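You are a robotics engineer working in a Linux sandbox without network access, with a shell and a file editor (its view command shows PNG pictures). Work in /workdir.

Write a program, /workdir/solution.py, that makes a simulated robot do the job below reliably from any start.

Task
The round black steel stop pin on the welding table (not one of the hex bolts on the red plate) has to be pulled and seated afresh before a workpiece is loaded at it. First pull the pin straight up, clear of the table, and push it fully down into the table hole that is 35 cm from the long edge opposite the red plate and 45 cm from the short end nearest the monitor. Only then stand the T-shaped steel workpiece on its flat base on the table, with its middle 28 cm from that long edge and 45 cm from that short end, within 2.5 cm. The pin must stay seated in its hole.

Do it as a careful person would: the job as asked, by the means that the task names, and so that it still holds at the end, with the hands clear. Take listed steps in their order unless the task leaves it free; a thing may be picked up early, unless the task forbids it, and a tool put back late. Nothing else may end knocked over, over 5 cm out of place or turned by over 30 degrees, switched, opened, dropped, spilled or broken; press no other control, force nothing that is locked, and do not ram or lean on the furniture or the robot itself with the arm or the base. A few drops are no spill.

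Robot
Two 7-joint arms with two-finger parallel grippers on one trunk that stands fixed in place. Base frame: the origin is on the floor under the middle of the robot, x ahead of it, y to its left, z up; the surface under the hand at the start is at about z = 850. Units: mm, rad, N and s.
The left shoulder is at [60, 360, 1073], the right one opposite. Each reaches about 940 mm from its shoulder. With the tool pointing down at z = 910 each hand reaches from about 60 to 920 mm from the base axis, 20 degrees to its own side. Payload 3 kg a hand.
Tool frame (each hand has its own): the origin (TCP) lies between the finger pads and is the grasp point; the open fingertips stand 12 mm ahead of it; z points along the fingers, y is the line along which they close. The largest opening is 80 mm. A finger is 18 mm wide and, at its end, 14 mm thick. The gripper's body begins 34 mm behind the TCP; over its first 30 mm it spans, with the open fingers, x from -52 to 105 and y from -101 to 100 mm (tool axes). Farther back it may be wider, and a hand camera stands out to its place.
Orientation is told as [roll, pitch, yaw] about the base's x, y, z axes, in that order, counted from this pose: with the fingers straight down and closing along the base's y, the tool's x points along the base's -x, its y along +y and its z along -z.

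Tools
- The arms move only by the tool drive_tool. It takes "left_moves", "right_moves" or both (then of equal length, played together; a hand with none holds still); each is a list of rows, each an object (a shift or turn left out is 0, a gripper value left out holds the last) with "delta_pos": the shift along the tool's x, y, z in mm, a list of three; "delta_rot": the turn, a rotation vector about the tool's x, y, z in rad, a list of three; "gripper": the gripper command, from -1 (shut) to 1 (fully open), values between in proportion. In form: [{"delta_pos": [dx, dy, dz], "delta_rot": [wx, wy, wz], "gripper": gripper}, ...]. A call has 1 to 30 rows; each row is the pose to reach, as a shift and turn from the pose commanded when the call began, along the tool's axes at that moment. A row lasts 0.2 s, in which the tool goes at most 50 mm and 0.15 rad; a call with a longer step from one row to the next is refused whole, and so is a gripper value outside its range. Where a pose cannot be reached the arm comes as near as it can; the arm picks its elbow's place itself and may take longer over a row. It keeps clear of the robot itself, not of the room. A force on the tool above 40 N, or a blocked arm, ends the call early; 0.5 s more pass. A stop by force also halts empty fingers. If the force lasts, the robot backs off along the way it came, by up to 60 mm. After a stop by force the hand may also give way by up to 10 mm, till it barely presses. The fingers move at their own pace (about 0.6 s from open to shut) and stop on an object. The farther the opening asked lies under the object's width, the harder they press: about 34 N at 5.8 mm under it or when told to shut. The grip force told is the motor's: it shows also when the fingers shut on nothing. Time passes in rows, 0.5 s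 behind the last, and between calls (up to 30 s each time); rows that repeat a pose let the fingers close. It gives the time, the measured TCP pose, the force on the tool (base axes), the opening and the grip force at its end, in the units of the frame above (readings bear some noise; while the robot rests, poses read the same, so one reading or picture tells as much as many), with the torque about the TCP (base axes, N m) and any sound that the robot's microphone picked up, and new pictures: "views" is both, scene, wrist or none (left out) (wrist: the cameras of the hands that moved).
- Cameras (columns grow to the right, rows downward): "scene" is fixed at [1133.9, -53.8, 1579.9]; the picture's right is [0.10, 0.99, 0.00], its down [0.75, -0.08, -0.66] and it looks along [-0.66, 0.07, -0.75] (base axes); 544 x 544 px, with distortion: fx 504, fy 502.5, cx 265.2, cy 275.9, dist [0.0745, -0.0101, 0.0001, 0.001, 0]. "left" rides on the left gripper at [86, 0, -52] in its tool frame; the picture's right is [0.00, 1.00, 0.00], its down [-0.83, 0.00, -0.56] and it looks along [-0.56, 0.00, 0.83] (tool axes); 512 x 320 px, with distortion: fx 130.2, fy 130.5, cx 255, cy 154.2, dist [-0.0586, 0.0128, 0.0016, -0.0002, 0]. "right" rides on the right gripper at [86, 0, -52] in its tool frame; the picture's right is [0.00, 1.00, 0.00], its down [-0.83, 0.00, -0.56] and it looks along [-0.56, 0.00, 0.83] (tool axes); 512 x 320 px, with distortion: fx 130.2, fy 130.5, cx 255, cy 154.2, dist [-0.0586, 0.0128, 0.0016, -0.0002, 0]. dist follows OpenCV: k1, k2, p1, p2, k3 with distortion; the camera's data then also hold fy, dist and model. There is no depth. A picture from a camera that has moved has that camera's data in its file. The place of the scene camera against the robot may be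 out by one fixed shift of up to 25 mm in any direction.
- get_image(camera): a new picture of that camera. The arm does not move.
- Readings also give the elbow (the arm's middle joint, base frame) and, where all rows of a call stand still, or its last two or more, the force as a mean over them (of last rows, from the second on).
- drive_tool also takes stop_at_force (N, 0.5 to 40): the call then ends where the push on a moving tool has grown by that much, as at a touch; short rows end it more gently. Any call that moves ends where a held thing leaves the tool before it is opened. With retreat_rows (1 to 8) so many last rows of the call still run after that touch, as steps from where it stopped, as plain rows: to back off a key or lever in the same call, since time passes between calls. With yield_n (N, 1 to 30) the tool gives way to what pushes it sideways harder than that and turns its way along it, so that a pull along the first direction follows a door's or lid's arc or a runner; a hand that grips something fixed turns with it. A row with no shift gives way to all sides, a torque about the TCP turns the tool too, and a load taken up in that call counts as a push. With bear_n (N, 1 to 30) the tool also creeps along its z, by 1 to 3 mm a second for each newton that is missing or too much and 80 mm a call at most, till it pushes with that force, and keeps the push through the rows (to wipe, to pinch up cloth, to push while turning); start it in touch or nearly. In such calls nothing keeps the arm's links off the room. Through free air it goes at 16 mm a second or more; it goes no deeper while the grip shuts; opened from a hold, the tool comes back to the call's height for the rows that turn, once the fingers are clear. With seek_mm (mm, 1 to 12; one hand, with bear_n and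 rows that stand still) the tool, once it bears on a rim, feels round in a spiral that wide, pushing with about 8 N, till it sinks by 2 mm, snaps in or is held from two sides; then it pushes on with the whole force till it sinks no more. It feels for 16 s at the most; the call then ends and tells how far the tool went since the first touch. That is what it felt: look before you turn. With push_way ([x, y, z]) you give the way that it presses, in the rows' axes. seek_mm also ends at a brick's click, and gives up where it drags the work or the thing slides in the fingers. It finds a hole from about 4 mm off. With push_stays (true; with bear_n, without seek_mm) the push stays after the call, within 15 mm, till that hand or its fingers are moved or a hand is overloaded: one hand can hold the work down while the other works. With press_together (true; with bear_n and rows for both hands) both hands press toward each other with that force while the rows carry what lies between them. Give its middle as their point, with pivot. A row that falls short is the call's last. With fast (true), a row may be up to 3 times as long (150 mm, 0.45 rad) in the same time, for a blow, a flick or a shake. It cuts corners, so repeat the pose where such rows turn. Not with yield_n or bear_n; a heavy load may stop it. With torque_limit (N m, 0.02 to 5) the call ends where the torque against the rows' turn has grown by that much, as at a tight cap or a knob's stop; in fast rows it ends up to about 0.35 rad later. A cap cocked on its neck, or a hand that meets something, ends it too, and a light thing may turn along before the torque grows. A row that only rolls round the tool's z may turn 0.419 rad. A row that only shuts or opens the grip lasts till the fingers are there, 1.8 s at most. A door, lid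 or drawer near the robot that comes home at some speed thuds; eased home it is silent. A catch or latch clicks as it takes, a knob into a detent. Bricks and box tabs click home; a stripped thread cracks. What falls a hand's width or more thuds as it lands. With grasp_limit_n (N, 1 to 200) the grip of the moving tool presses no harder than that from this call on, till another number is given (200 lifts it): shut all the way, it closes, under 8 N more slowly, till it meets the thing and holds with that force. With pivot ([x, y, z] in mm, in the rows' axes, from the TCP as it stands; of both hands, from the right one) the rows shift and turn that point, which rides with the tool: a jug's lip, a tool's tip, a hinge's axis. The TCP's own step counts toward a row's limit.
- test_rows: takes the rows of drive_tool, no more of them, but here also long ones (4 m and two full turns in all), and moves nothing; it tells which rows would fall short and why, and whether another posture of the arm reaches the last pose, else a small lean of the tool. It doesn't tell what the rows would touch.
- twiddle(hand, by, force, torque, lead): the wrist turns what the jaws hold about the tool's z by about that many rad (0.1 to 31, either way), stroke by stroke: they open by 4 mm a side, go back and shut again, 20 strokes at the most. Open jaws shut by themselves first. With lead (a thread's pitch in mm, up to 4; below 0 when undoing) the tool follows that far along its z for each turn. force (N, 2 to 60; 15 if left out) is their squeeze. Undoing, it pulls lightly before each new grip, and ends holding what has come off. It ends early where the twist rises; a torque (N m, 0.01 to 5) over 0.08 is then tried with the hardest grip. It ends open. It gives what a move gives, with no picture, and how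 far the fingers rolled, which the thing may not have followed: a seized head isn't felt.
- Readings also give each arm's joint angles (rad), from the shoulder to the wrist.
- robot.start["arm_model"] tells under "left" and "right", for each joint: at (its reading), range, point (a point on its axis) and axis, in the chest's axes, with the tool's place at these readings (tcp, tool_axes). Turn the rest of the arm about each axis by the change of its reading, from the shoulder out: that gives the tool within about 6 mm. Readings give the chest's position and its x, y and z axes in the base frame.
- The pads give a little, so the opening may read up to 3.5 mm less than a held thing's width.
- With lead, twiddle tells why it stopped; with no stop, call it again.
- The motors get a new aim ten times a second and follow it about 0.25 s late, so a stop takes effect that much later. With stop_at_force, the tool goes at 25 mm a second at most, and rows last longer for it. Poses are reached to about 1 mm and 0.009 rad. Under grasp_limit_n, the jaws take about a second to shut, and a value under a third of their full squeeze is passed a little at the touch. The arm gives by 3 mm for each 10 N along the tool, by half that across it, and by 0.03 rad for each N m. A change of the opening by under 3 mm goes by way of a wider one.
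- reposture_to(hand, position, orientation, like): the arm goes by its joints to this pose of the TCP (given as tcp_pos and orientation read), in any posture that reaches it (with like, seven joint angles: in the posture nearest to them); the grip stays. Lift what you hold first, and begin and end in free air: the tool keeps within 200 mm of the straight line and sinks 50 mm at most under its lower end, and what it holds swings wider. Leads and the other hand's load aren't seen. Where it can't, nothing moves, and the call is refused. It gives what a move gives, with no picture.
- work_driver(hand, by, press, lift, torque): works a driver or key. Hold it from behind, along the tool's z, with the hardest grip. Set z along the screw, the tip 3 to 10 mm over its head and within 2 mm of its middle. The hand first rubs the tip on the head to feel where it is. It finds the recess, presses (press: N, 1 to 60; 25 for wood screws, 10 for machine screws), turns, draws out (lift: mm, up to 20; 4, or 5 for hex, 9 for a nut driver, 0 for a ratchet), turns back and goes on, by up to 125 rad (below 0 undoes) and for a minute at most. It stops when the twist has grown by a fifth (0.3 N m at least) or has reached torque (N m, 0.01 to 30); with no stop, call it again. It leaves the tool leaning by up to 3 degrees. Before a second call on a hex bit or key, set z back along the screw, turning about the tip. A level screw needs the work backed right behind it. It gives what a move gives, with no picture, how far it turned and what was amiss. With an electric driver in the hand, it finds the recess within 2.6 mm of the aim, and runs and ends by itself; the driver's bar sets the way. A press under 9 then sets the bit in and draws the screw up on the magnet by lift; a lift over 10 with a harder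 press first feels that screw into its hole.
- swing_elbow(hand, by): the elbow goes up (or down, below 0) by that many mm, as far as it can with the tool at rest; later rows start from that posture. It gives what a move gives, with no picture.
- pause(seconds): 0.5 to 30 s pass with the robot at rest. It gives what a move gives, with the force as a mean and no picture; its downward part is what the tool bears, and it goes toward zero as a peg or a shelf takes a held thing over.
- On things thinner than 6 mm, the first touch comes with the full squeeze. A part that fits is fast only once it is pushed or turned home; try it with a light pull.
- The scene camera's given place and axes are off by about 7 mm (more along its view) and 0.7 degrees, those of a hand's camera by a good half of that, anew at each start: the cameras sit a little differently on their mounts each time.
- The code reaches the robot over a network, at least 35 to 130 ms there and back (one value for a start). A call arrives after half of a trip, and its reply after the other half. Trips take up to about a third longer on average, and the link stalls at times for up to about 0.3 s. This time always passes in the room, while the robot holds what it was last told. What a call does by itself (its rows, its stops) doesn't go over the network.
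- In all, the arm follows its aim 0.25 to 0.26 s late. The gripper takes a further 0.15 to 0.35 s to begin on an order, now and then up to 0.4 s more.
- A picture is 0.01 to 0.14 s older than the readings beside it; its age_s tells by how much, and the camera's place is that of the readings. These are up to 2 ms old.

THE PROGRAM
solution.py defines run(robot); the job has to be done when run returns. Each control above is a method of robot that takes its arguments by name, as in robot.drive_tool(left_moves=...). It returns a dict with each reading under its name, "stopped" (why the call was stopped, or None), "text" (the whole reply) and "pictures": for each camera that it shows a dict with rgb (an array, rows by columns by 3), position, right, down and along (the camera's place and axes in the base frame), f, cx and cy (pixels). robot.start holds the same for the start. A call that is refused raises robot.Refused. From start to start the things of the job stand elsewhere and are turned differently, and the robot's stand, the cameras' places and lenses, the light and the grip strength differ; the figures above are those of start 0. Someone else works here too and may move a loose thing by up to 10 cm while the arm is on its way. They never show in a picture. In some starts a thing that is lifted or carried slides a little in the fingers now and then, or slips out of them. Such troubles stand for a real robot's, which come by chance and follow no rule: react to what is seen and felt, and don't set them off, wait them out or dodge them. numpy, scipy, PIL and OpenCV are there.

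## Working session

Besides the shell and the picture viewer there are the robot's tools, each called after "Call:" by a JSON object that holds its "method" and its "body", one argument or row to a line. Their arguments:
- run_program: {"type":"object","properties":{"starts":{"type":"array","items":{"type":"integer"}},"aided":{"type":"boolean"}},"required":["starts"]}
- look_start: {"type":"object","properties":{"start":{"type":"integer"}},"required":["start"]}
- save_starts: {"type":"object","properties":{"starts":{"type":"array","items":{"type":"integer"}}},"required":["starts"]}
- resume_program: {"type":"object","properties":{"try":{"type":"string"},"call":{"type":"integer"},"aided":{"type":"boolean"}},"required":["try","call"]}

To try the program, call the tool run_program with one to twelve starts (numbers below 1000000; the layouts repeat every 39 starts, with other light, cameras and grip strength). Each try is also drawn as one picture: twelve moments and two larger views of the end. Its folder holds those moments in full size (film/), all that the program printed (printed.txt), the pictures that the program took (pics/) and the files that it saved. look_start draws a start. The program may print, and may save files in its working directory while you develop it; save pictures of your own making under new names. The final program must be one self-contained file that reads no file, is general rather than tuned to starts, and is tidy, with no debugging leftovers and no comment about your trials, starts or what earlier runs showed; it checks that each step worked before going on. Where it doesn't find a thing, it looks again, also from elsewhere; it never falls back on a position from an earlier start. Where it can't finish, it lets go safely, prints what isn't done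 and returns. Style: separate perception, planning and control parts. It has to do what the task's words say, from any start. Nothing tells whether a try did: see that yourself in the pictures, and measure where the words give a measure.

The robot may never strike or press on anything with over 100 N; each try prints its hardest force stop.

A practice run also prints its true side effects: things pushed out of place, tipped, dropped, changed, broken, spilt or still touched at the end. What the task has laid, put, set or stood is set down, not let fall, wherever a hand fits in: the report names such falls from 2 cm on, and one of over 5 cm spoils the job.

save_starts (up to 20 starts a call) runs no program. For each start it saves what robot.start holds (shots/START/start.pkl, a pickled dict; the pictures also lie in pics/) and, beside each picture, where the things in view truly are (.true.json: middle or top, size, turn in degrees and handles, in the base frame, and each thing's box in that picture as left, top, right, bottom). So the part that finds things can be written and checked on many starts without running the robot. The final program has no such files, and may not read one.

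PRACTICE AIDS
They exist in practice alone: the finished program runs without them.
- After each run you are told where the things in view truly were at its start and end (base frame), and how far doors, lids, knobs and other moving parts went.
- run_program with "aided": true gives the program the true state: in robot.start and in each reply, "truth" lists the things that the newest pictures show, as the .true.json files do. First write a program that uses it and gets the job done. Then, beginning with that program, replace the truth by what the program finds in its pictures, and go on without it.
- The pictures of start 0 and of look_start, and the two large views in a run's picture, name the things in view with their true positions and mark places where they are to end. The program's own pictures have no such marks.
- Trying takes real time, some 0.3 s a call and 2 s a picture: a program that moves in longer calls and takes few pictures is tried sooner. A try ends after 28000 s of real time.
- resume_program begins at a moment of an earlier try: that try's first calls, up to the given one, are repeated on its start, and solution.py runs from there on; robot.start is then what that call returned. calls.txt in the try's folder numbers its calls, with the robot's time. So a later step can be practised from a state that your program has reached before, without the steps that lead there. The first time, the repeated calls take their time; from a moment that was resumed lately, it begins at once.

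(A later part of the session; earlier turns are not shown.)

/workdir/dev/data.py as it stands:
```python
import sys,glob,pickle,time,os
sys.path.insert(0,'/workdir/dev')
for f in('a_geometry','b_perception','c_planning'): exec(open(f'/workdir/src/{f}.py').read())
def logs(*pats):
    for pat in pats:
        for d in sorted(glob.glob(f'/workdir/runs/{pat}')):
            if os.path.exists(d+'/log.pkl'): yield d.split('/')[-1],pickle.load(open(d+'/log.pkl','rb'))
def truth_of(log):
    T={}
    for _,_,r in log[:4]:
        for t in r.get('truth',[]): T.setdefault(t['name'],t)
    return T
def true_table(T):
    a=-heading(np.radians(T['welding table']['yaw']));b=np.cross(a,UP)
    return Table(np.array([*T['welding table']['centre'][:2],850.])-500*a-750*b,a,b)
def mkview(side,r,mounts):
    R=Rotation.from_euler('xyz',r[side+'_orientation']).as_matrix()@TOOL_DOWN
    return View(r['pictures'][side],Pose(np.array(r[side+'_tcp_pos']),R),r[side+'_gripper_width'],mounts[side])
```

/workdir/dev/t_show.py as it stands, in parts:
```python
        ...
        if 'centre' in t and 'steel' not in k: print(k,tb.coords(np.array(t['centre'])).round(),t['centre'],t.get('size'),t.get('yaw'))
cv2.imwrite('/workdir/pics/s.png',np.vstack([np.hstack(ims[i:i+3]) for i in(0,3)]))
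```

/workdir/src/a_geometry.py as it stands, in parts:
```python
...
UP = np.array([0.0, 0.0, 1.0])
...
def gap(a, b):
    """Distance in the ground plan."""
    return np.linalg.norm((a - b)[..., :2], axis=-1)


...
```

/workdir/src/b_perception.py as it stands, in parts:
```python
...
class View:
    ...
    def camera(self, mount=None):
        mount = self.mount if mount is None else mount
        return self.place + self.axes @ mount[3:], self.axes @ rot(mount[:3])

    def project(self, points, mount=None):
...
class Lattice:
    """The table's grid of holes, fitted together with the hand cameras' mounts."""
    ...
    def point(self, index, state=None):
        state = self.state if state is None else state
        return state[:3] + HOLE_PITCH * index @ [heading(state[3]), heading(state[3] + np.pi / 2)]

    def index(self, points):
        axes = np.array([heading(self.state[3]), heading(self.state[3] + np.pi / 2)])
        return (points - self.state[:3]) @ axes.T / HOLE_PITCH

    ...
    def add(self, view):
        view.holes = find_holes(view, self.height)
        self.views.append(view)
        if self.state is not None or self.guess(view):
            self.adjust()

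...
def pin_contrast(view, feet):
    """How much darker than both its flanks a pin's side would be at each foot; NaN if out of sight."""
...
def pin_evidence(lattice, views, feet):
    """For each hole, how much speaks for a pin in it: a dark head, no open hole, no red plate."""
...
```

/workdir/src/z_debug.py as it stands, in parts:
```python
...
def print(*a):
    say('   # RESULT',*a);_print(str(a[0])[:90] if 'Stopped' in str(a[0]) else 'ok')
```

Call:
{"method": "run_program", "body": {
  "starts": [83,107,97,85,79,94,91,81],
  "aided": true
}}

```text
start 83: the program ran to its end; ended at 63 s after 16 calls; force stops 0; side effects: none; picture: runs/016_start83/film.png
truly, at the start (base frame, mm): steel stop pin middle [200.0, -800.0, 855.0], turned 90.0 degrees; fifth row seventh column table hole top [0.0, -800.0, 824.0], turned 90.0 degrees; tacked steel tee middle [7.0, -1061.0, 875.0], turned 90.0 degrees; welding table middle [-300.0, -950.0, 425.0], turned 90.0 degrees
truly, at the end (base frame, mm): steel stop pin middle [200.0, -800.0, 855.0], turned 90.0 degrees; fifth row seventh column table hole top [0.0, -800.0, 824.0], turned 90.0 degrees; tacked steel tee middle [7.0, -1061.0, 875.0], turned 90.0 degrees; welding table middle [-300.0, -950.0, 425.0], turned 90.0 degrees; sooty gas nozzle middle [-351.0, -1105.0, 883.0], turned 177.0 degrees; welding torch middle [-574.0, -1154.0, 882.0], turned 177.0 degrees; black hex bolt middle [-499.0, -1300.0, 857.0], turned 90.0 degrees
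truly, parts that move: pliers handle turns from 24 (shut) to 0 (open) degrees: -0 at the start, -0 to -0 on the way, -0 at the end
Stopped: the pin was not found. Not done: seat the pin in its hole; stand the workpiece in

start 107: the program ran to its end; ended at 184 s after 72 calls; force stops 0; side effects: none; picture: runs/016_start107/film.png
truly, at the start (base frame, mm): steel stop pin middle [566.0, -71.0, 855.0], turned -135.0 degrees; fifth row seventh column table hole top [707.0, -212.0, 824.0], turned -135.0 degrees; tacked steel tee middle [939.0, -83.0, 875.0], turned -135.0 degrees; welding table middle [1025.0, -318.0, 425.0], turned -135.0 degrees
truly, at the end (base frame, mm): steel stop pin middle [707.0, -212.0, 855.0], turned -135.0 degrees; fifth row seventh column table hole top [707.0, -212.0, 824.0], turned -135.0 degrees; tacked steel tee middle [658.0, -261.0, 875.0], turned -135.0 degrees; welding table middle [1025.0, -318.0, 425.0], turned -135.0 degrees
ok

start 97: the program ran to its end; ended at 81 s after 22 calls; force stops 0; side effects: none; picture: runs/016_start97/film.png
truly, at the start (base frame, mm): steel stop pin middle [750.0, 300.0, 855.0], turned 10.0 degrees; fifth row seventh column table hole top [750.0, 0.0, 824.0], turned 180.0 degrees; tacked steel tee middle [790.0, -8.0, 875.0], turned 180.0 degrees; welding table middle [900.0, -300.0, 425.0], turned 180.0 degrees
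truly, at the end (base frame, mm): steel stop pin middle [750.0, 300.0, 855.0], turned 10.0 degrees; fifth row seventh column table hole top [750.0, 0.0, 824.0], turned 180.0 degrees; tacked steel tee middle [790.0, -8.0, 875.0], turned 180.0 degrees; welding table middle [900.0, -300.0, 425.0], turned 180.0 degrees; welding pliers middle [496.0, -854.0, 857.0], turned -173.0 degrees; pliers handle middle [480.0, -827.0, 856.0], turned to -0.0 degrees (shut 24.0, open 0.0); brass cap nut middle [525.0, -1020.0, 869.0], turned -160.0 degrees
truly, parts that move: pliers handle turns from 24 (shut) to 0 (open) degrees: -0 at the start, -0 to -0 on the way, -0 at the end
Stopped: the pin was not found. Not done: seat the pin in its hole; stand the workpiece in

start 85: the program ran to its end; ended at 189 s after 75 calls; force stops 0; side effects: none; picture: runs/016_start85/film.png
truly, at the start (base frame, mm): steel stop pin middle [750.0, 250.0, 855.0], turned 180.0 degrees; fifth row seventh column table hole top [750.0, 50.0, 824.0], turned 180.0 degrees; tacked steel tee middle [724.0, -45.0, 875.0], turned 180.0 degrees; welding table middle [900.0, -250.0, 425.0], turned 180.0 degrees
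truly, at the end (base frame, mm): steel stop pin middle [750.0, 50.0, 855.0], turned -179.0 degrees; fifth row seventh column table hole top [750.0, 50.0, 824.0], turned 180.0 degrees; tacked steel tee middle [679.0, 53.0, 875.0], turned 180.0 degrees; welding table middle [900.0, -250.0, 425.0], turned 180.0 degrees
ok

start 79: the program ran to its end; ended at 88 s after 24 calls; force stops 0; side effects: none; picture: runs/016_start79/film.png
truly, at the start (base frame, mm): steel stop pin middle [750.0, 200.0, 855.0], turned 180.0 degrees; fifth row seventh column table hole top [750.0, 0.0, 824.0], turned 180.0 degrees; tacked steel tee middle [841.0, -31.0, 875.0], turned 180.0 degrees; welding table middle [900.0, -300.0, 425.0], turned 180.0 degrees
truly, at the end (base frame, mm): steel stop pin middle [750.0, 200.0, 855.0], turned 180.0 degrees; fifth row seventh column table hole top [750.0, 0.0, 824.0], turned 180.0 degrees; tacked steel tee middle [841.0, -31.0, 875.0], turned 180.0 degrees; welding table middle [900.0, -300.0, 425.0], turned 180.0 degrees; sooty gas nozzle middle [1054.0, -352.0, 883.0], turned -93.0 degrees
truly, parts that move: pliers handle turns from 24 (shut) to 0 (open) degrees: -0 at the start, -0 to -0 on the way, -0 at the end
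Stopped: the pin was not found. Not done: seat the pin in its hole; stand the workpiece in

start 94: the program ran to its end; ended at 80 s after 22 calls; force stops 0; side effects: none; picture: runs/016_start94/film.png
truly, at the start (base frame, mm): steel stop pin middle [800.0, 250.0, 855.0], turned 180.0 degrees; fifth row seventh column table hole top [800.0, 50.0, 824.0], turned 180.0 degrees; tacked steel tee middle [929.0, -88.0, 875.0], turned 180.0 degrees; welding table middle [950.0, -250.0, 425.0], turned 180.0 degrees
truly, at the end (base frame, mm): steel stop pin middle [800.0, 250.0, 855.0], turned 180.0 degrees; fifth row seventh column table hole top [800.0, 50.0, 824.0], turned 180.0 degrees; tacked steel tee middle [929.0, -88.0, 875.0], turned 180.0 degrees; welding table middle [950.0, -250.0, 425.0], turned 180.0 degrees; sooty gas nozzle middle [1104.0, -302.0, 883.0], turned -93.0 degrees; welding torch middle [1154.0, -525.0, 882.0], turned -93.0 degrees; torch trigger key middle [1103.0, -620.0, 882.0], slid to -0.0 (shut 0.0, open 3.0); pliers handle middle [575.0, -689.0, 856.0], turned to -0.0 degrees (shut 24.0, open 0.0); welding pliers middle [591.0, -716.0, 857.0], turned -173.0 degrees
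truly, parts that move: pliers handle turns from 24 (shut) to 0 (open) degrees: -0 at the start, -0 to -0 on the way, -0 at the end; torch trigger key slides from 0 (shut) to 3 (open) mm: -0 at the start, -0 to -0 on the way, -0 at the end
Stopped: the pin was not found. Not done: seat the pin in its hole; stand the workpiece in

start 91: the program ran to its end; ended at 81 s after 22 calls; force stops 0; side effects: none; picture: runs/016_start91/film.png
truly, at the start (base frame, mm): steel stop pin middle [750.0, 250.0, 855.0], turned 180.0 degrees; fifth row seventh column table hole top [750.0, 50.0, 824.0], turned 180.0 degrees; tacked steel tee middle [936.0, -131.0, 875.0], turned 180.0 degrees; welding table middle [900.0, -250.0, 425.0], turned 180.0 degrees
truly, at the end (base frame, mm): steel stop pin middle [750.0, 250.0, 855.0], turned 180.0 degrees; fifth row seventh column table hole top [750.0, 50.0, 824.0], turned 180.0 degrees; tacked steel tee middle [936.0, -131.0, 875.0], turned 180.0 degrees; welding table middle [900.0, -250.0, 425.0], turned 180.0 degrees; sooty gas nozzle middle [1054.0, -302.0, 883.0], turned -93.0 degrees; welding torch middle [1104.0, -525.0, 882.0], turned -93.0 degrees
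truly, parts that move: pliers handle turns from 24 (shut) to 0 (open) degrees: -0 at the start, -0 to -0 on the way, -0 at the end
Stopped: the pin was not found. Not done: seat the pin in its hole; stand the workpiece in

start 81: the program ran to its end; ended at 78 s after 22 calls; force stops 0; side effects: none; picture: runs/016_start81/film.png
truly, at the start (base frame, mm): steel stop pin middle [750.0, 300.0, 855.0], turned 180.0 degrees; fifth row seventh column table hole top [750.0, 100.0, 824.0], turned 180.0 degrees; tacked steel tee middle [919.0, 48.0, 875.0], turned 180.0 degrees; welding table middle [900.0, -200.0, 425.0], turned 180.0 degrees
truly, at the end (base frame, mm): steel stop pin middle [750.0, 300.0, 855.0], turned 180.0 degrees; fifth row seventh column table hole top [750.0, 100.0, 824.0], turned 180.0 degrees; tacked steel tee middle [919.0, 48.0, 875.0], turned 180.0 degrees; welding table middle [900.0, -200.0, 425.0], turned 180.0 degrees; sooty gas nozzle middle [1054.0, -252.0, 883.0], turned -93.0 degrees; welding torch middle [1104.0, -475.0, 882.0], turned -93.0 degrees; pliers handle middle [525.0, -589.0, 856.0], turned to -0.0 degrees (shut 24.0, open 0.0); welding pliers middle [541.0, -616.0, 857.0], turned -173.0 degrees
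truly, parts that move: pliers handle turns from 24 (shut) to 0 (open) degrees: -0 at the start, -0 to -0 on the way, -0 at the end
Stopped: the pin was not found. Not done: seat the pin in its hole; stand the workpiece in
```

```bash
cd /workdir/dev && cat > t_pin.py <<'E'
from data import *
np.set_printoptions(precision=2,suppress=True,linewidth=200);rows=[]
for name,log in logs(*sys.argv[1:]):
    T=truth_of(log);tb=true_table(T);mounts={s:np.zeros(6) for s in('left','right')};L=Lattice(mounts);pin=np.array([*T['steel stop pin']['centre'][:2],850.]);out=[]
    for side,tag,r in [('left',0,log[0][2]),('right',0,log[0][2])]+log[1:7]: L.add(mkview(side,r,mounts))
    f=L.point(L.index(pin).round())[None];row=[]
    for v in L.views[4:]:
        s=v.camera()[0]-f[0]
        out.append('%.2f/%.2f(%.0f°)'%(pin_contrast(v,f)[0],pin_evidence(L,[v],f)[0],np.degrees(np.arctan2(gap(s,0),s[2]))))
        p=v.project(pin+15*UP);c=cv2.getRectSubPix(v.rgb,(44,44),tuple(np.clip(p,0,600)))[:,:,::-1]
        row.append(cv2.resize(np.clip(c*1.8,0,255).astype(np.uint8),(110,110),interpolation=cv2.INTER_CUBIC))
    rows.append(np.hstack(row));print(name[4:],*out)
cv2.imwrite('/workdir/pics/s.png',np.hstack([np.vstack(rows[i:i+3]) for i in(0,3)]))
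E
python t_pin.py '016*'
```

```text
start107 nan/0.00(12°) nan/0.00(31°) 0.95/0.30(64°) nan/0.00(24°)
start79 nan/0.00(15°) nan/0.00(31°) nan/0.00(63°) 0.69/0.39(45°)
start81 nan/0.00(19°) nan/0.00(29°) nan/0.00(80°) nan/0.00(31°)
start83 nan/0.00(22°) nan/0.00(31°) 0.66/0.45(34°) nan/0.00(30°)
start85 nan/0.00(17°) 0.36/0.27(32°) 1.03/0.23(50°) nan/0.00(59°)
start91 0.61/0.21(41°) nan/0.00(31°) nan/0.00(29°) nan/0.00(30°)
start94 0.85/0.21(44°) nan/0.00(31°) nan/0.00(80°) 0.86/0.39(47°)
start97 nan/0.00(30°) nan/0.00(31°) nan/0.00(64°) nan/0.00(36°)
```

```bash
cd /workdir && cat mk.sh && wc -l src/* && cat src/a_geometry.py && cat src/b_perception.py
```

```text
#!/bin/bash
cd /workdir/src; cat a_geometry.py b_perception.py c_planning.py d_control.py e_job.py > ../solution.py
[ "$1" = dbg ] && cat z_debug.py >> ../solution.py
python -c "import ast;ast.parse(open('/workdir/solution.py').read())"
  117 src/a_geometry.py
  370 src/b_perception.py
  217 src/c_planning.py
  168 src/d_control.py
  272 src/e_job.py
   92 src/e_job_aided.py
   39 src/z_debug.py
 1275 total
"""Re-seat the stop pin of the welding table, then stand the T-shaped workpiece at it.

Units are mm, rad and N; places are in the robot's base frame unless said otherwise.
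"""
from collections import namedtuple
from itertools import product

import cv2
import numpy as np
from scipy import ndimage, optimize
from scipy.spatial.transform import Rotation

# The job, as (distance from the long edge opposite the red plate, from the monitor's end).
PIN_GOAL = (350, 450)
TEE_GOAL = (280, 450)
TEE_TOLERANCE = 25

# The shapes of the things.
TABLE_HEIGHT = 850
TABLE_SIZE = (1000, 1500)
HOLE_PITCH, HOLE_RADIUS = 100, 8
HEAD_RADIUS, HEAD_HEIGHT, SHANK_LENGTH = 12.5, 36, 26
TEE_LENGTH, TEE_WIDTH, TEE_HEIGHT, TEE_PLATE = 165, 40, 50, 6
FINGERTIP = 12


class Unfinished(Exception):
    """A step that could not be done."""


# ======================================================================== geometry

UP = np.array([0.0, 0.0, 1.0])
TOOL_DOWN = np.diag([-1.0, 1.0, -1.0])

Pose = namedtuple("Pose", "p R")
Tee = namedtuple("Tee", "centre yaw")  # the middle of its underside, and its web's bearing


def rot(vector):
    return Rotation.from_rotvec(vector).as_matrix()


def rotvec(matrix):
    return Rotation.from_matrix(matrix).as_rotvec()


def wrap(angle, period=2 * np.pi):
    return (angle + period / 2) % period - period / 2


def unit(vector):
    return vector / np.linalg.norm(vector)


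def heading(angle):
    return np.array([np.cos(angle), np.sin(angle), 0.0])


def bearing(vector):
    return np.arctan2(vector[1], vector[0])


def gap(a, b):
    """Distance in the ground plan."""
    return np.linalg.norm((a - b)[..., :2], axis=-1)


def attitude(yaw, lean=0.0):
    """Tool axes with the camera looking toward `yaw` and the fingers leaning that way."""
    return rot(UP * yaw) @ rot([0, -lean, 0]) @ TOOL_DOWN


def raised(pose, height):
    return Pose(pose.p + height * UP, pose.R)


def backed(pose, distance):
    return Pose(pose.p - distance * pose.R[:, 2], pose.R)


class Table:
    """The table top: u counts from the edge opposite the red plate, v from the monitor's end."""

    def __init__(self, corner, u_axis, v_axis):
        self.corner, self.u_axis, self.v_axis = corner, u_axis, v_axis
        self.z = corner[2]

    def point(self, u, v):
        return self.corner + np.multiply.outer(u, self.u_axis) + np.multiply.outer(v, self.v_axis)

    def coords(self, point):
        return (point - self.corner) @ np.array([self.u_axis, self.v_axis]).T

    def holes(self):
        u, v = np.meshgrid(*(np.arange(HOLE_PITCH / 2, size, HOLE_PITCH) for size in TABLE_SIZE))
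        return self.point(u.ravel(), v.ravel())


def hand_boxes(opening):
    """Boxes (low and high corner, tool frame) that hold the gripper and its camera."""
    half = opening / 2
    boxes = [((-33, -101, -110), (33, 101, -34)), ((-52, -46, -110), (105, 46, -34))]
    for z0, z1, thickness in ((-9, FINGERTIP, 15), (-34, -9, 28)):
        boxes += [((-10, half, z0), (10, half + thickness, z1)),
                  ((-10, -half - thickness, z0), (10, -half, z1))]
    return np.array(boxes, float)


def box_corners(boxes):
    picks = np.array(list(product((0, 1), repeat=3)))
    return boxes[:, picks, np.arange(3)]


def tee_axes(tee):
    return np.array([heading(tee.yaw), heading(tee.yaw + np.pi / 2), UP])


# ======================================================================== perception

class View:
    """A hand camera's picture. `mount` is the camera's estimated turn and shift on its hand."""

    def __init__(self, picture, pose, opening, mount):
        self.rgb, self.mount = picture["rgb"], mount
        self.place = np.array(picture["position"], float)
        self.axes = np.array([picture["right"], picture["down"], picture["along"]], float).T
        self.focal = np.array([picture["f"], picture.get("fy", picture["f"])])
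        self.centre = np.array([picture["cx"], picture["cy"]])
        self.dist = np.array(picture.get("dist", np.zeros(5)), float)
        self.widest = 1.1 * np.linalg.norm((self.centre + 1) / self.focal)
        self.light = np.log(cv2.cvtColor(self.rgb, cv2.COLOR_RGB2GRAY).astype(np.float32) + 10)
        self.free = self.beside_hand(pose, opening)
        colour = cv2.GaussianBlur(self.rgb.astype(np.float32), None, 0.7) + 5
        r, g, b = np.moveaxis(colour / np.median(colour[self.free > 0], axis=0), -1, 0)
        self.redness = ((r > 1.35 * g) & (r > 1.35 * b) & (g < 1.25 * b)).astype(np.float32)
        self.holes = np.zeros((0, 2))  # pixels

    def camera(self, mount=None):
        mount = self.mount if mount is None else mount
        return self.place + self.axes @ mount[3:], self.axes @ rot(mount[:3])

    def project(self, points, mount=None):
        place, axes = self.camera(mount)
        local = (points - place) @ axes
        x, y = np.moveaxis(local[..., :2] / np.maximum(local[..., 2:], 1e-3), -1, 0)
        k1, k2, p1, p2, k3 = self.dist
        r2 = np.minimum(x * x + y * y, self.widest ** 2)
        radial = 1 + r2 * (k1 + r2 * (k2 + r2 * k3))
        bent = np.stack([x * radial + 2 * p1 * x * y + p2 * (r2 + 2 * x * x),
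                         y * radial + 2 * p2 * x * y + p1 * (r2 + 2 * y * y)], -1)
        seen = (local[..., 2] > 1) & (r2 < self.widest ** 2)
        return np.where(seen[..., None], bent * self.focal + self.centre, -1000.0)

    def rays(self, pixels):
        bent = ((np.asarray(pixels, float) - self.centre) / self.focal).reshape(-1, 1, 2)
        flat = cv2.undistortPointsIter(bent, np.eye(3), self.dist, None, None, (1, 40, 0))
        return np.c_[flat.reshape(-1, 2), np.ones(len(flat))] @ self.camera()[1].T

    def on_plane(self, pixels, z):
        place, rays = self.camera()[0], self.rays(pixels)
        return place + rays * (z - place[2]) / rays[:, 2:]

    def beside_hand(self, pose, opening):
        """1 where the picture is not taken up by the gripper itself."""
        free = np.ones(self.light.shape, np.uint8)
        for corners in box_corners(hand_boxes(opening)[2:]):
            outline = self.project(pose.p + corners @ pose.R.T)
            cv2.fillConvexPoly(free, cv2.convexHull(outline.astype(np.int32)), 0)
        body_edge = self.project(pose.p + pose.R @ [33, 0, -34])
        free[int(body_edge[1]):] = 0
        return cv2.erode(free, np.ones((11, 11), np.uint8), borderValue=1).astype(np.float32)

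    def sample(self, points, image=None):
        """The picture's values at points of the room, and which of the points are in sight."""
        pixels = self.project(points).astype(np.float32)
        values = cv2.remap(self.light if image is None else image, pixels, None, cv2.INTER_LINEAR,
                           borderMode=cv2.BORDER_REPLICATE)
        return values, cv2.remap(self.free, pixels, None, cv2.INTER_LINEAR) > 0.99

    def sharpness(self, points):
        """Pixels per mm on the table, in the direction in which they are fewest."""
        away = (points - self.place) * [1, 1, 0] + 1e-6
        step = away / np.linalg.norm(away, axis=-1, keepdims=True)
        return np.linalg.norm(self.project(points + step) - self.project(points), axis=-1)


def plane_grid(centre, yaw, half, step):
    """Points of a level plane round `centre`; columns run toward `yaw`, rows to the left of it."""
    along, across = (np.arange(-(size // step), size // step + 1) * step for size in np.broadcast_to(half, 2))
    return (centre + along[None, :, None] * heading(yaw)
            + across[:, None, None] * heading(yaw + np.pi / 2))


def find_holes(view, z):
    """The pixels of round spots on the table's plane that are darker than all round them."""
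    step = 2.0
    grid = plane_grid(np.r_[view.place[:2], z], 0, min(800, 4 * (view.place[2] - z)), step)
    light, seen = view.sample(grid)
    smooth = cv2.GaussianBlur(light, None, 2.5 / step)
    ring = np.zeros((15, 15), np.uint8)
    cv2.circle(ring, (7, 7), 7, 1)
    contrast = cv2.erode(smooth, ring) - cv2.GaussianBlur(light, None, 3.5 / step)
    seen = cv2.erode(seen.astype(np.uint8), np.ones((15, 15), np.uint8), borderValue=0) > 0
    peaks = seen & (contrast > 0.15) & (contrast == cv2.dilate(contrast, np.ones((21, 21), np.uint8)))
    centres = []
    for row, column in np.argwhere(peaks):
        window = np.s_[row - 7:row + 8, column - 7:column + 8]
        patch = np.exp(light[window])
        darkest, around = np.exp(smooth[row, column]), np.exp(smooth[window][ring > 0].min())
        weight = np.clip((around - patch) / (around - darkest), 0.25, 0.75) - 0.25
        if 60 < np.count_nonzero(weight > 0.25) * step ** 2 < 380:
            centres.append((weight[..., None] * grid[window]).sum((0, 1)) / weight.sum())
    centres = np.reshape(centres, (-1, 3))
    return view.project(centres[view.sharpness(centres) > 0.09])


class Lattice:
    """The table's grid of holes, fitted together with the hand cameras' mounts."""

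    def __init__(self, mounts):
        self.mounts, self.views = mounts, []
        self.height = TABLE_HEIGHT
        self.state = None  # a hole's x, y and z, and the bearing of the rows

    def point(self, index, state=None):
        state = self.state if state is None else state
        return state[:3] + HOLE_PITCH * index @ [heading(state[3]), heading(state[3] + np.pi / 2)]

    def index(self, points):
        axes = np.array([heading(self.state[3]), heading(self.state[3] + np.pi / 2)])
        return (points - self.state[:3]) @ axes.T / HOLE_PITCH

    def table(self, corner, u_step, v_step):
        """The table with its corner at a grid index and its sides along two grid steps."""
        origin = self.point(corner)
        return Table(origin, *(unit(self.point(corner + step) - origin) for step in (u_step, v_step)))

    def matches(self, view, tolerance=3.0):
        """The grid indices and the pixels of the spots in a view that lie on the grid."""
        if not len(view.holes):
            return np.zeros((0, 2)), view.holes
        index = self.index(view.on_plane(view.holes, self.state[2]))
        on_table = np.linalg.norm(index - index.round(), axis=1) * HOLE_PITCH
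        in_picture = np.linalg.norm(view.project(self.point(index.round())) - view.holes, axis=1)
        near = (on_table < 5 * tolerance) | (in_picture < tolerance) & (on_table < 10 * tolerance)
        return index.round()[near], view.holes[near]

    def add(self, view):
        view.holes = find_holes(view, self.height)
        self.views.append(view)
        if self.state is not None or self.guess(view):
            self.adjust()

    def guess(self, view):
        """A first grid from the turn at which the spots repeat best."""
        if len(view.holes) < 15:
            return False
        spots = view.on_plane(view.holes, self.height)
        middle = np.median(spots, axis=0)
        angles = np.radians(np.arange(0, 180, 0.25))
        phases = np.exp(2j * np.pi * (spots - middle)[:, :2] @ [np.cos(angles), np.sin(angles)] / HOLE_PITCH)
        first, second = phases.mean(0).reshape(2, -1)
        best = np.argmax(abs(first) + abs(second))
        if min(abs(first[best]), abs(second[best])) < 0.5:
            return False
        shift = np.angle([first[best], second[best]]) / (2 * np.pi)
        self.state = np.r_[self.point(shift, np.r_[middle, angles[best]]), angles[best]]
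        return True

    def adjust(self):
        sightings = [(view, *self.matches(view)) for view in self.views]
        sides = list(self.mounts)
        owner = {id(self.mounts[side]): i for i, side in enumerate(sides)}
        spread = np.array([0.006, 0.006, 0.006, 4, 4, 8])

        def residuals(x):
            state, mounts = x[:4], x[4:].reshape(-1, 6)
            errors = np.concatenate([(view.project(self.point(index, state), mounts[owner[id(view.mount)]])
                                      - pixels).ravel() / 0.3 for view, index, pixels in sightings])
            tempered = np.sign(errors) * np.sqrt(np.log1p(errors ** 2))
            return np.r_[tempered, (mounts / spread).ravel(), (state[2] - self.height) / 0.5]

        start = np.r_[self.state, np.concatenate([self.mounts[side] for side in sides])]
        scale = np.r_[3, 3, 3, 0.005, np.tile(spread, len(sides))]
        x = optimize.least_squares(residuals, start, x_scale=scale, max_nfev=25, ftol=1e-5).x
        self.state = x[:4]
        for side, mount in zip(sides, x[4:].reshape(-1, 6)):
            self.mounts[side][:] = mount


def find_outline(lattice):
    """Which part of the grid is the table: a corner and the ways along the short and the long side."""
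    span = 24
    index = np.stack(np.mgrid[-span:span + 1, -span:span + 1], -1)
    nodes = lattice.point(index)
    votes = np.zeros(index.shape[:2])
    for view in lattice.views:
        found = lattice.matches(view)[0].astype(int) + span
        if len(found) < 8:
            continue
        samples = [view.sample(lattice.point(index + shift)) for shift in product((-0.3, 0, 0.3), repeat=2)]
        light = np.median([values for values, _ in samples], axis=0)
        sharpness = view.sharpness(nodes)
        seen = np.all([seen for _, seen in samples], axis=0) & (sharpness > 0.03)
        bright = light > np.median(light[tuple(found.T)]) + 0.45
        vote = seen * np.where(bright, -1.0, np.where(sharpness > 0.15, 0, 0.3))
        vote[tuple(found.T)] = 1.5
        votes += vote
    fits = []
    for long_side in (0, 1):
        shape = np.array(TABLE_SIZE[::-1] if long_side == 0 else TABLE_SIZE) // HOLE_PITCH
        sums = np.lib.stride_tricks.sliding_window_view(votes, shape).sum((2, 3))
        fits += [(score, first, long_side) for first, score in np.ndenumerate(sums)]
    (best, first, long_side), (second, _, _) = sorted(fits)[:-3:-1]
    if best - second < 8:
        return None
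    return np.array(first) - span - 0.5, np.eye(2)[1 - long_side], np.eye(2)[long_side]


def red_side(views, table):
    """1 if the red plate lies at the table's far long edge, -1 if at the near one, else None."""
    step, (width, length) = 5, TABLE_SIZE
    u, v = np.meshgrid(np.arange(0, width, step), np.arange(0, length, step))
    red, looks = np.zeros(u.shape), np.zeros(u.shape)
    for view in views:
        redness, seen = view.sample(table.point(u, v) + 15 * UP, view.redness)
        red += seen * redness
        looks += seen
    red = red > looks / 3
    near, far = (red[part].sum() * step ** 2 for part in (u < width / 3, u > 2 * width / 3))
    if max(near, far) < max(15000, 3 * min(near, far)):
        return None
    return 1 if far > near else -1


def is_upright_rectangle(view, contour):
    """Whether an outline has four straight sides, as an upright rectangle would show them."""
    outline = contour[:, 0]
    corners = cv2.approxPolyDP(cv2.convexHull(contour), 0.04 * cv2.arcLength(contour, True), True)[:, 0]
    if len(corners) != 4:
        return False
    first, *others = sorted(np.abs(outline - corner).sum(1).argmin() for corner in corners)
    rays = np.roll(view.rays(outline), -first, axis=0)
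    rays /= np.linalg.norm(rays, axis=1, keepdims=True)
    normals = []
    for side in np.split(rays, np.array(others) - first):
        if len(side) < 10:
            return False
        normal = np.linalg.svd(side[2:-2], full_matrices=False)[2][2]
        if np.percentile(abs(side[2:-2] @ normal), 80) * view.focal[0] > 0.7 + len(side) / 150:
            return False
        normals.append(normal)
    normals = np.roll(normals, int(abs(normals[0][2]) > abs(normals[1][2])), axis=0)
    level = np.cross(normals[1], normals[3])
    return abs(normals[::2, 2]).max() < 0.2 and abs(level[2]) < 0.3 * np.linalg.norm(level)


def find_screen(view):
    """The ray to a lit screen: a bright rectangle with a picture on it, in a black frame."""
    wall = np.percentile(view.light[view.free > 0], 75)
    dip = cv2.morphologyEx(view.light, cv2.MORPH_BLACKHAT, np.ones((7, 7), np.uint8))
    darkest = cv2.erode(view.light, np.ones((7, 7), np.uint8))
    for level in (0.5, 0.3, 0.2, 0.12):
        bright = ((dip < level) & (view.light > wall - 0.6)).astype(np.uint8)
        _, labels, stats, _ = cv2.connectedComponentsWithStats(bright, connectivity=4)
        for label in 1 + np.flatnonzero(stats[1:, cv2.CC_STAT_AREA] > 200):
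            contour = cv2.findContours((labels == label).astype(np.uint8), cv2.RETR_EXTERNAL,
                                       cv2.CHAIN_APPROX_NONE)[0][0]
            ray = unit(view.rays(contour.mean(0))[0])
            inside = cv2.drawContours(np.zeros_like(bright), [contour], 0, 1, -1)
            content = view.light[cv2.erode(inside, np.ones((5, 5), np.uint8)) > 0]
            if ray[2] < -0.25 or len(content) < 80:
                continue
            dim, lit = np.percentile(content, (8, 75))
            frame = np.percentile(darkest[contour[:, 0, 1], contour[:, 0, 0]], 40)
            if lit > wall - 0.25 and dim < lit - 0.12 and frame < lit - 0.9 and is_upright_rectangle(view, contour):
                return ray
    return None


def monitor_side(views, table):
    """1 if the monitor stands at the table's end v = 0, -1 if at the other, else None."""
    votes = 0
    for view in views:
        ray = find_screen(view)
        if ray is not None:
            v = table.coords(view.place + np.outer((500, 1500), ray))[:, 1]
            votes += np.sign(TABLE_SIZE[1] / 2 - v).sum() / 2
    return np.sign(votes) or None


def find_frame(lattice):
    """The table's corner and steps on the grid, counted as the job counts them; None if unsure."""
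    outline = find_outline(lattice) if lattice.state is not None else None
    if outline is None:
        return None
    corner, *steps = outline
    table = lattice.table(*outline)
    signs = red_side(lattice.views, table), monitor_side(lattice.views, table)
    if None in signs:
        return None
    for sign, step, size in zip(signs, steps, TABLE_SIZE):
        corner = corner + (sign < 0) * step * size / HOLE_PITCH
    return corner, signs[0] * steps[0], signs[1] * steps[1]


def pin_contrast(view, feet):
    """How much darker than both its flanks a pin's side would be at each foot; NaN if out of sight."""
    sight = view.camera()[0] - feet
    front = sight * [1, 1, 0] / np.linalg.norm(sight[:, :2], axis=1, keepdims=True)
    angles = np.radians(np.linspace(-50, 50, 5))
    plan = np.r_[[(5, -19), (5, -17)], HEAD_RADIUS * np.c_[np.cos(angles), np.sin(angles)], [(5, 17), (5, 19)]]
    columns = feet[:, None] + plan @ np.stack([front, np.cross(UP, front)], 1)
    points = columns[:, :, None] + np.linspace(10, HEAD_HEIGHT - 2, 9)[:, None] * UP
    light, seen = view.sample(points.reshape(len(feet), -1, 3))
    left, side, right = np.split(light, (18, 63), axis=1)
    rays = points[:, 2:7].reshape(len(feet), -1, 3) - view.camera()[0]
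    behind = sight[:, None] - rays * sight[:, None, 2:] / rays[..., 2:]
    telling = gap(behind, 0) > HOLE_RADIUS + 3  # an open hole would be dark as well
    ranked = np.sort(np.where(telling, side, np.inf), axis=1)
    dark = ranked[np.arange(len(feet)), telling.sum(1) * 2 // 5]
    usable = seen.all(1) & (view.sharpness(feet) > 0.1) & (telling.sum(1) > 15)
    return np.where(usable, np.minimum(np.median(left, 1), np.median(right, 1)) - dark, np.nan)


def pin_evidence(lattice, views, feet):
    """For each hole, how much speaks for a pin in it: a dark head, no open hole, no red plate."""
    total, weights = np.zeros(len(feet)), np.full(len(feet), 0.15)
    index = lattice.index(feet).round()
    for view in views:
        contrast, weight = pin_contrast(view, feet), np.minimum(view.sharpness(feet), 0.5)
        found = (index[:, None] == lattice.matches(view, 0.5)[0]).all(2).any(1)
        colour, _ = view.sample(feet[:, None] + [25 * heading(k) + 15 * UP for k in range(6)], view.redness)
        value = np.clip(contrast, -0.1, 0.6) - 0.3 * (found & (weight > 0.25)) - (colour.mean(1) > 0.3)
        total += np.nan_to_num(weight * value)
        weights += weight * np.isfinite(value)
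    return total / weights


def edge_strength(gradient, length, step):
    """The contrast of edges that run along the rows, averaged over pieces of the given length."""
    pieces = cv2.blur(gradient, (int(length / step) | 1, 1))
    return np.tanh(pieces / 0.05)


def tee_scores(view, centre, yaw, half, step):
    """How well the workpiece's edges fit a view, for each of its places on a level grid."""
    def gradients(height):
        light, seen = view.sample(plane_grid(centre + height * UP, yaw, half + np.array([100, 30]), step))
        seen = cv2.erode(seen.astype(np.uint8), np.ones((3, 3), np.uint8))
        return [seen * part for part in np.gradient(cv2.GaussianBlur(light, None, 1.0 / step), step)]

    def shifted(image, along, across):
        size = int(half // step) * 2 + 1
        middle = ((image.shape[1] - 1) / 2 + along / step, (image.shape[0] - 1) / 2 + across / step)
        return cv2.getRectSubPix(image.astype(np.float32), (size, size), middle)

    def line(image, across):
        return np.mean([shifted(image, along, across) for along in (-64, -32, 0, 32, 64)], axis=0)

    (top, top_ends), (base, base_ends) = gradients(TEE_HEIGHT), gradients(TEE_PLATE)
    top, base = edge_strength(top, 32, step), abs(edge_strength(base, 32, step))
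    top_ends, base_ends = edge_strength(top_ends.T, 4, step).T, abs(edge_strength(base_ends.T, 30, step).T)
    end, plate = TEE_LENGTH / 2, TEE_PLATE / 2
    stripe = line(np.maximum(top, -0.3), -plate) + line(np.maximum(-top, -0.3), plate)
    sides = line(base, -TEE_WIDTH / 2) + line(base, TEE_WIDTH / 2)
    ends = shifted(base_ends, -end, 0) + shifted(base_ends, end, 0)
    tips = shifted(top_ends, -end, 0) - shifted(top_ends, end, 0)
    return (stripe + 0.6 * sides + 0.25 * ends + 0.15 * tips) / 4


def match_tee(view, centre, yaws, half, step):
    best = (-np.inf, None)
    for yaw in yaws:
        scores = tee_scores(view, centre, yaw, half, step)
        peak = np.unravel_index(scores.argmax(), scores.shape)
        if scores[peak] > best[0]:
            best = scores[peak], Tee(plane_grid(centre, yaw, half, step)[peak], yaw)
    return best


def find_tee(view, near, radius):
    """The standing workpiece within `radius` of a place, and how well it fits."""
    _, tee = match_tee(view, near, np.radians(np.arange(0, 180, 2.5)), radius, 2.5)
    return match_tee(view, tee.centre, tee.yaw + np.radians(np.arange(-3, 3.1, 0.5)), 14, 1.0)
```

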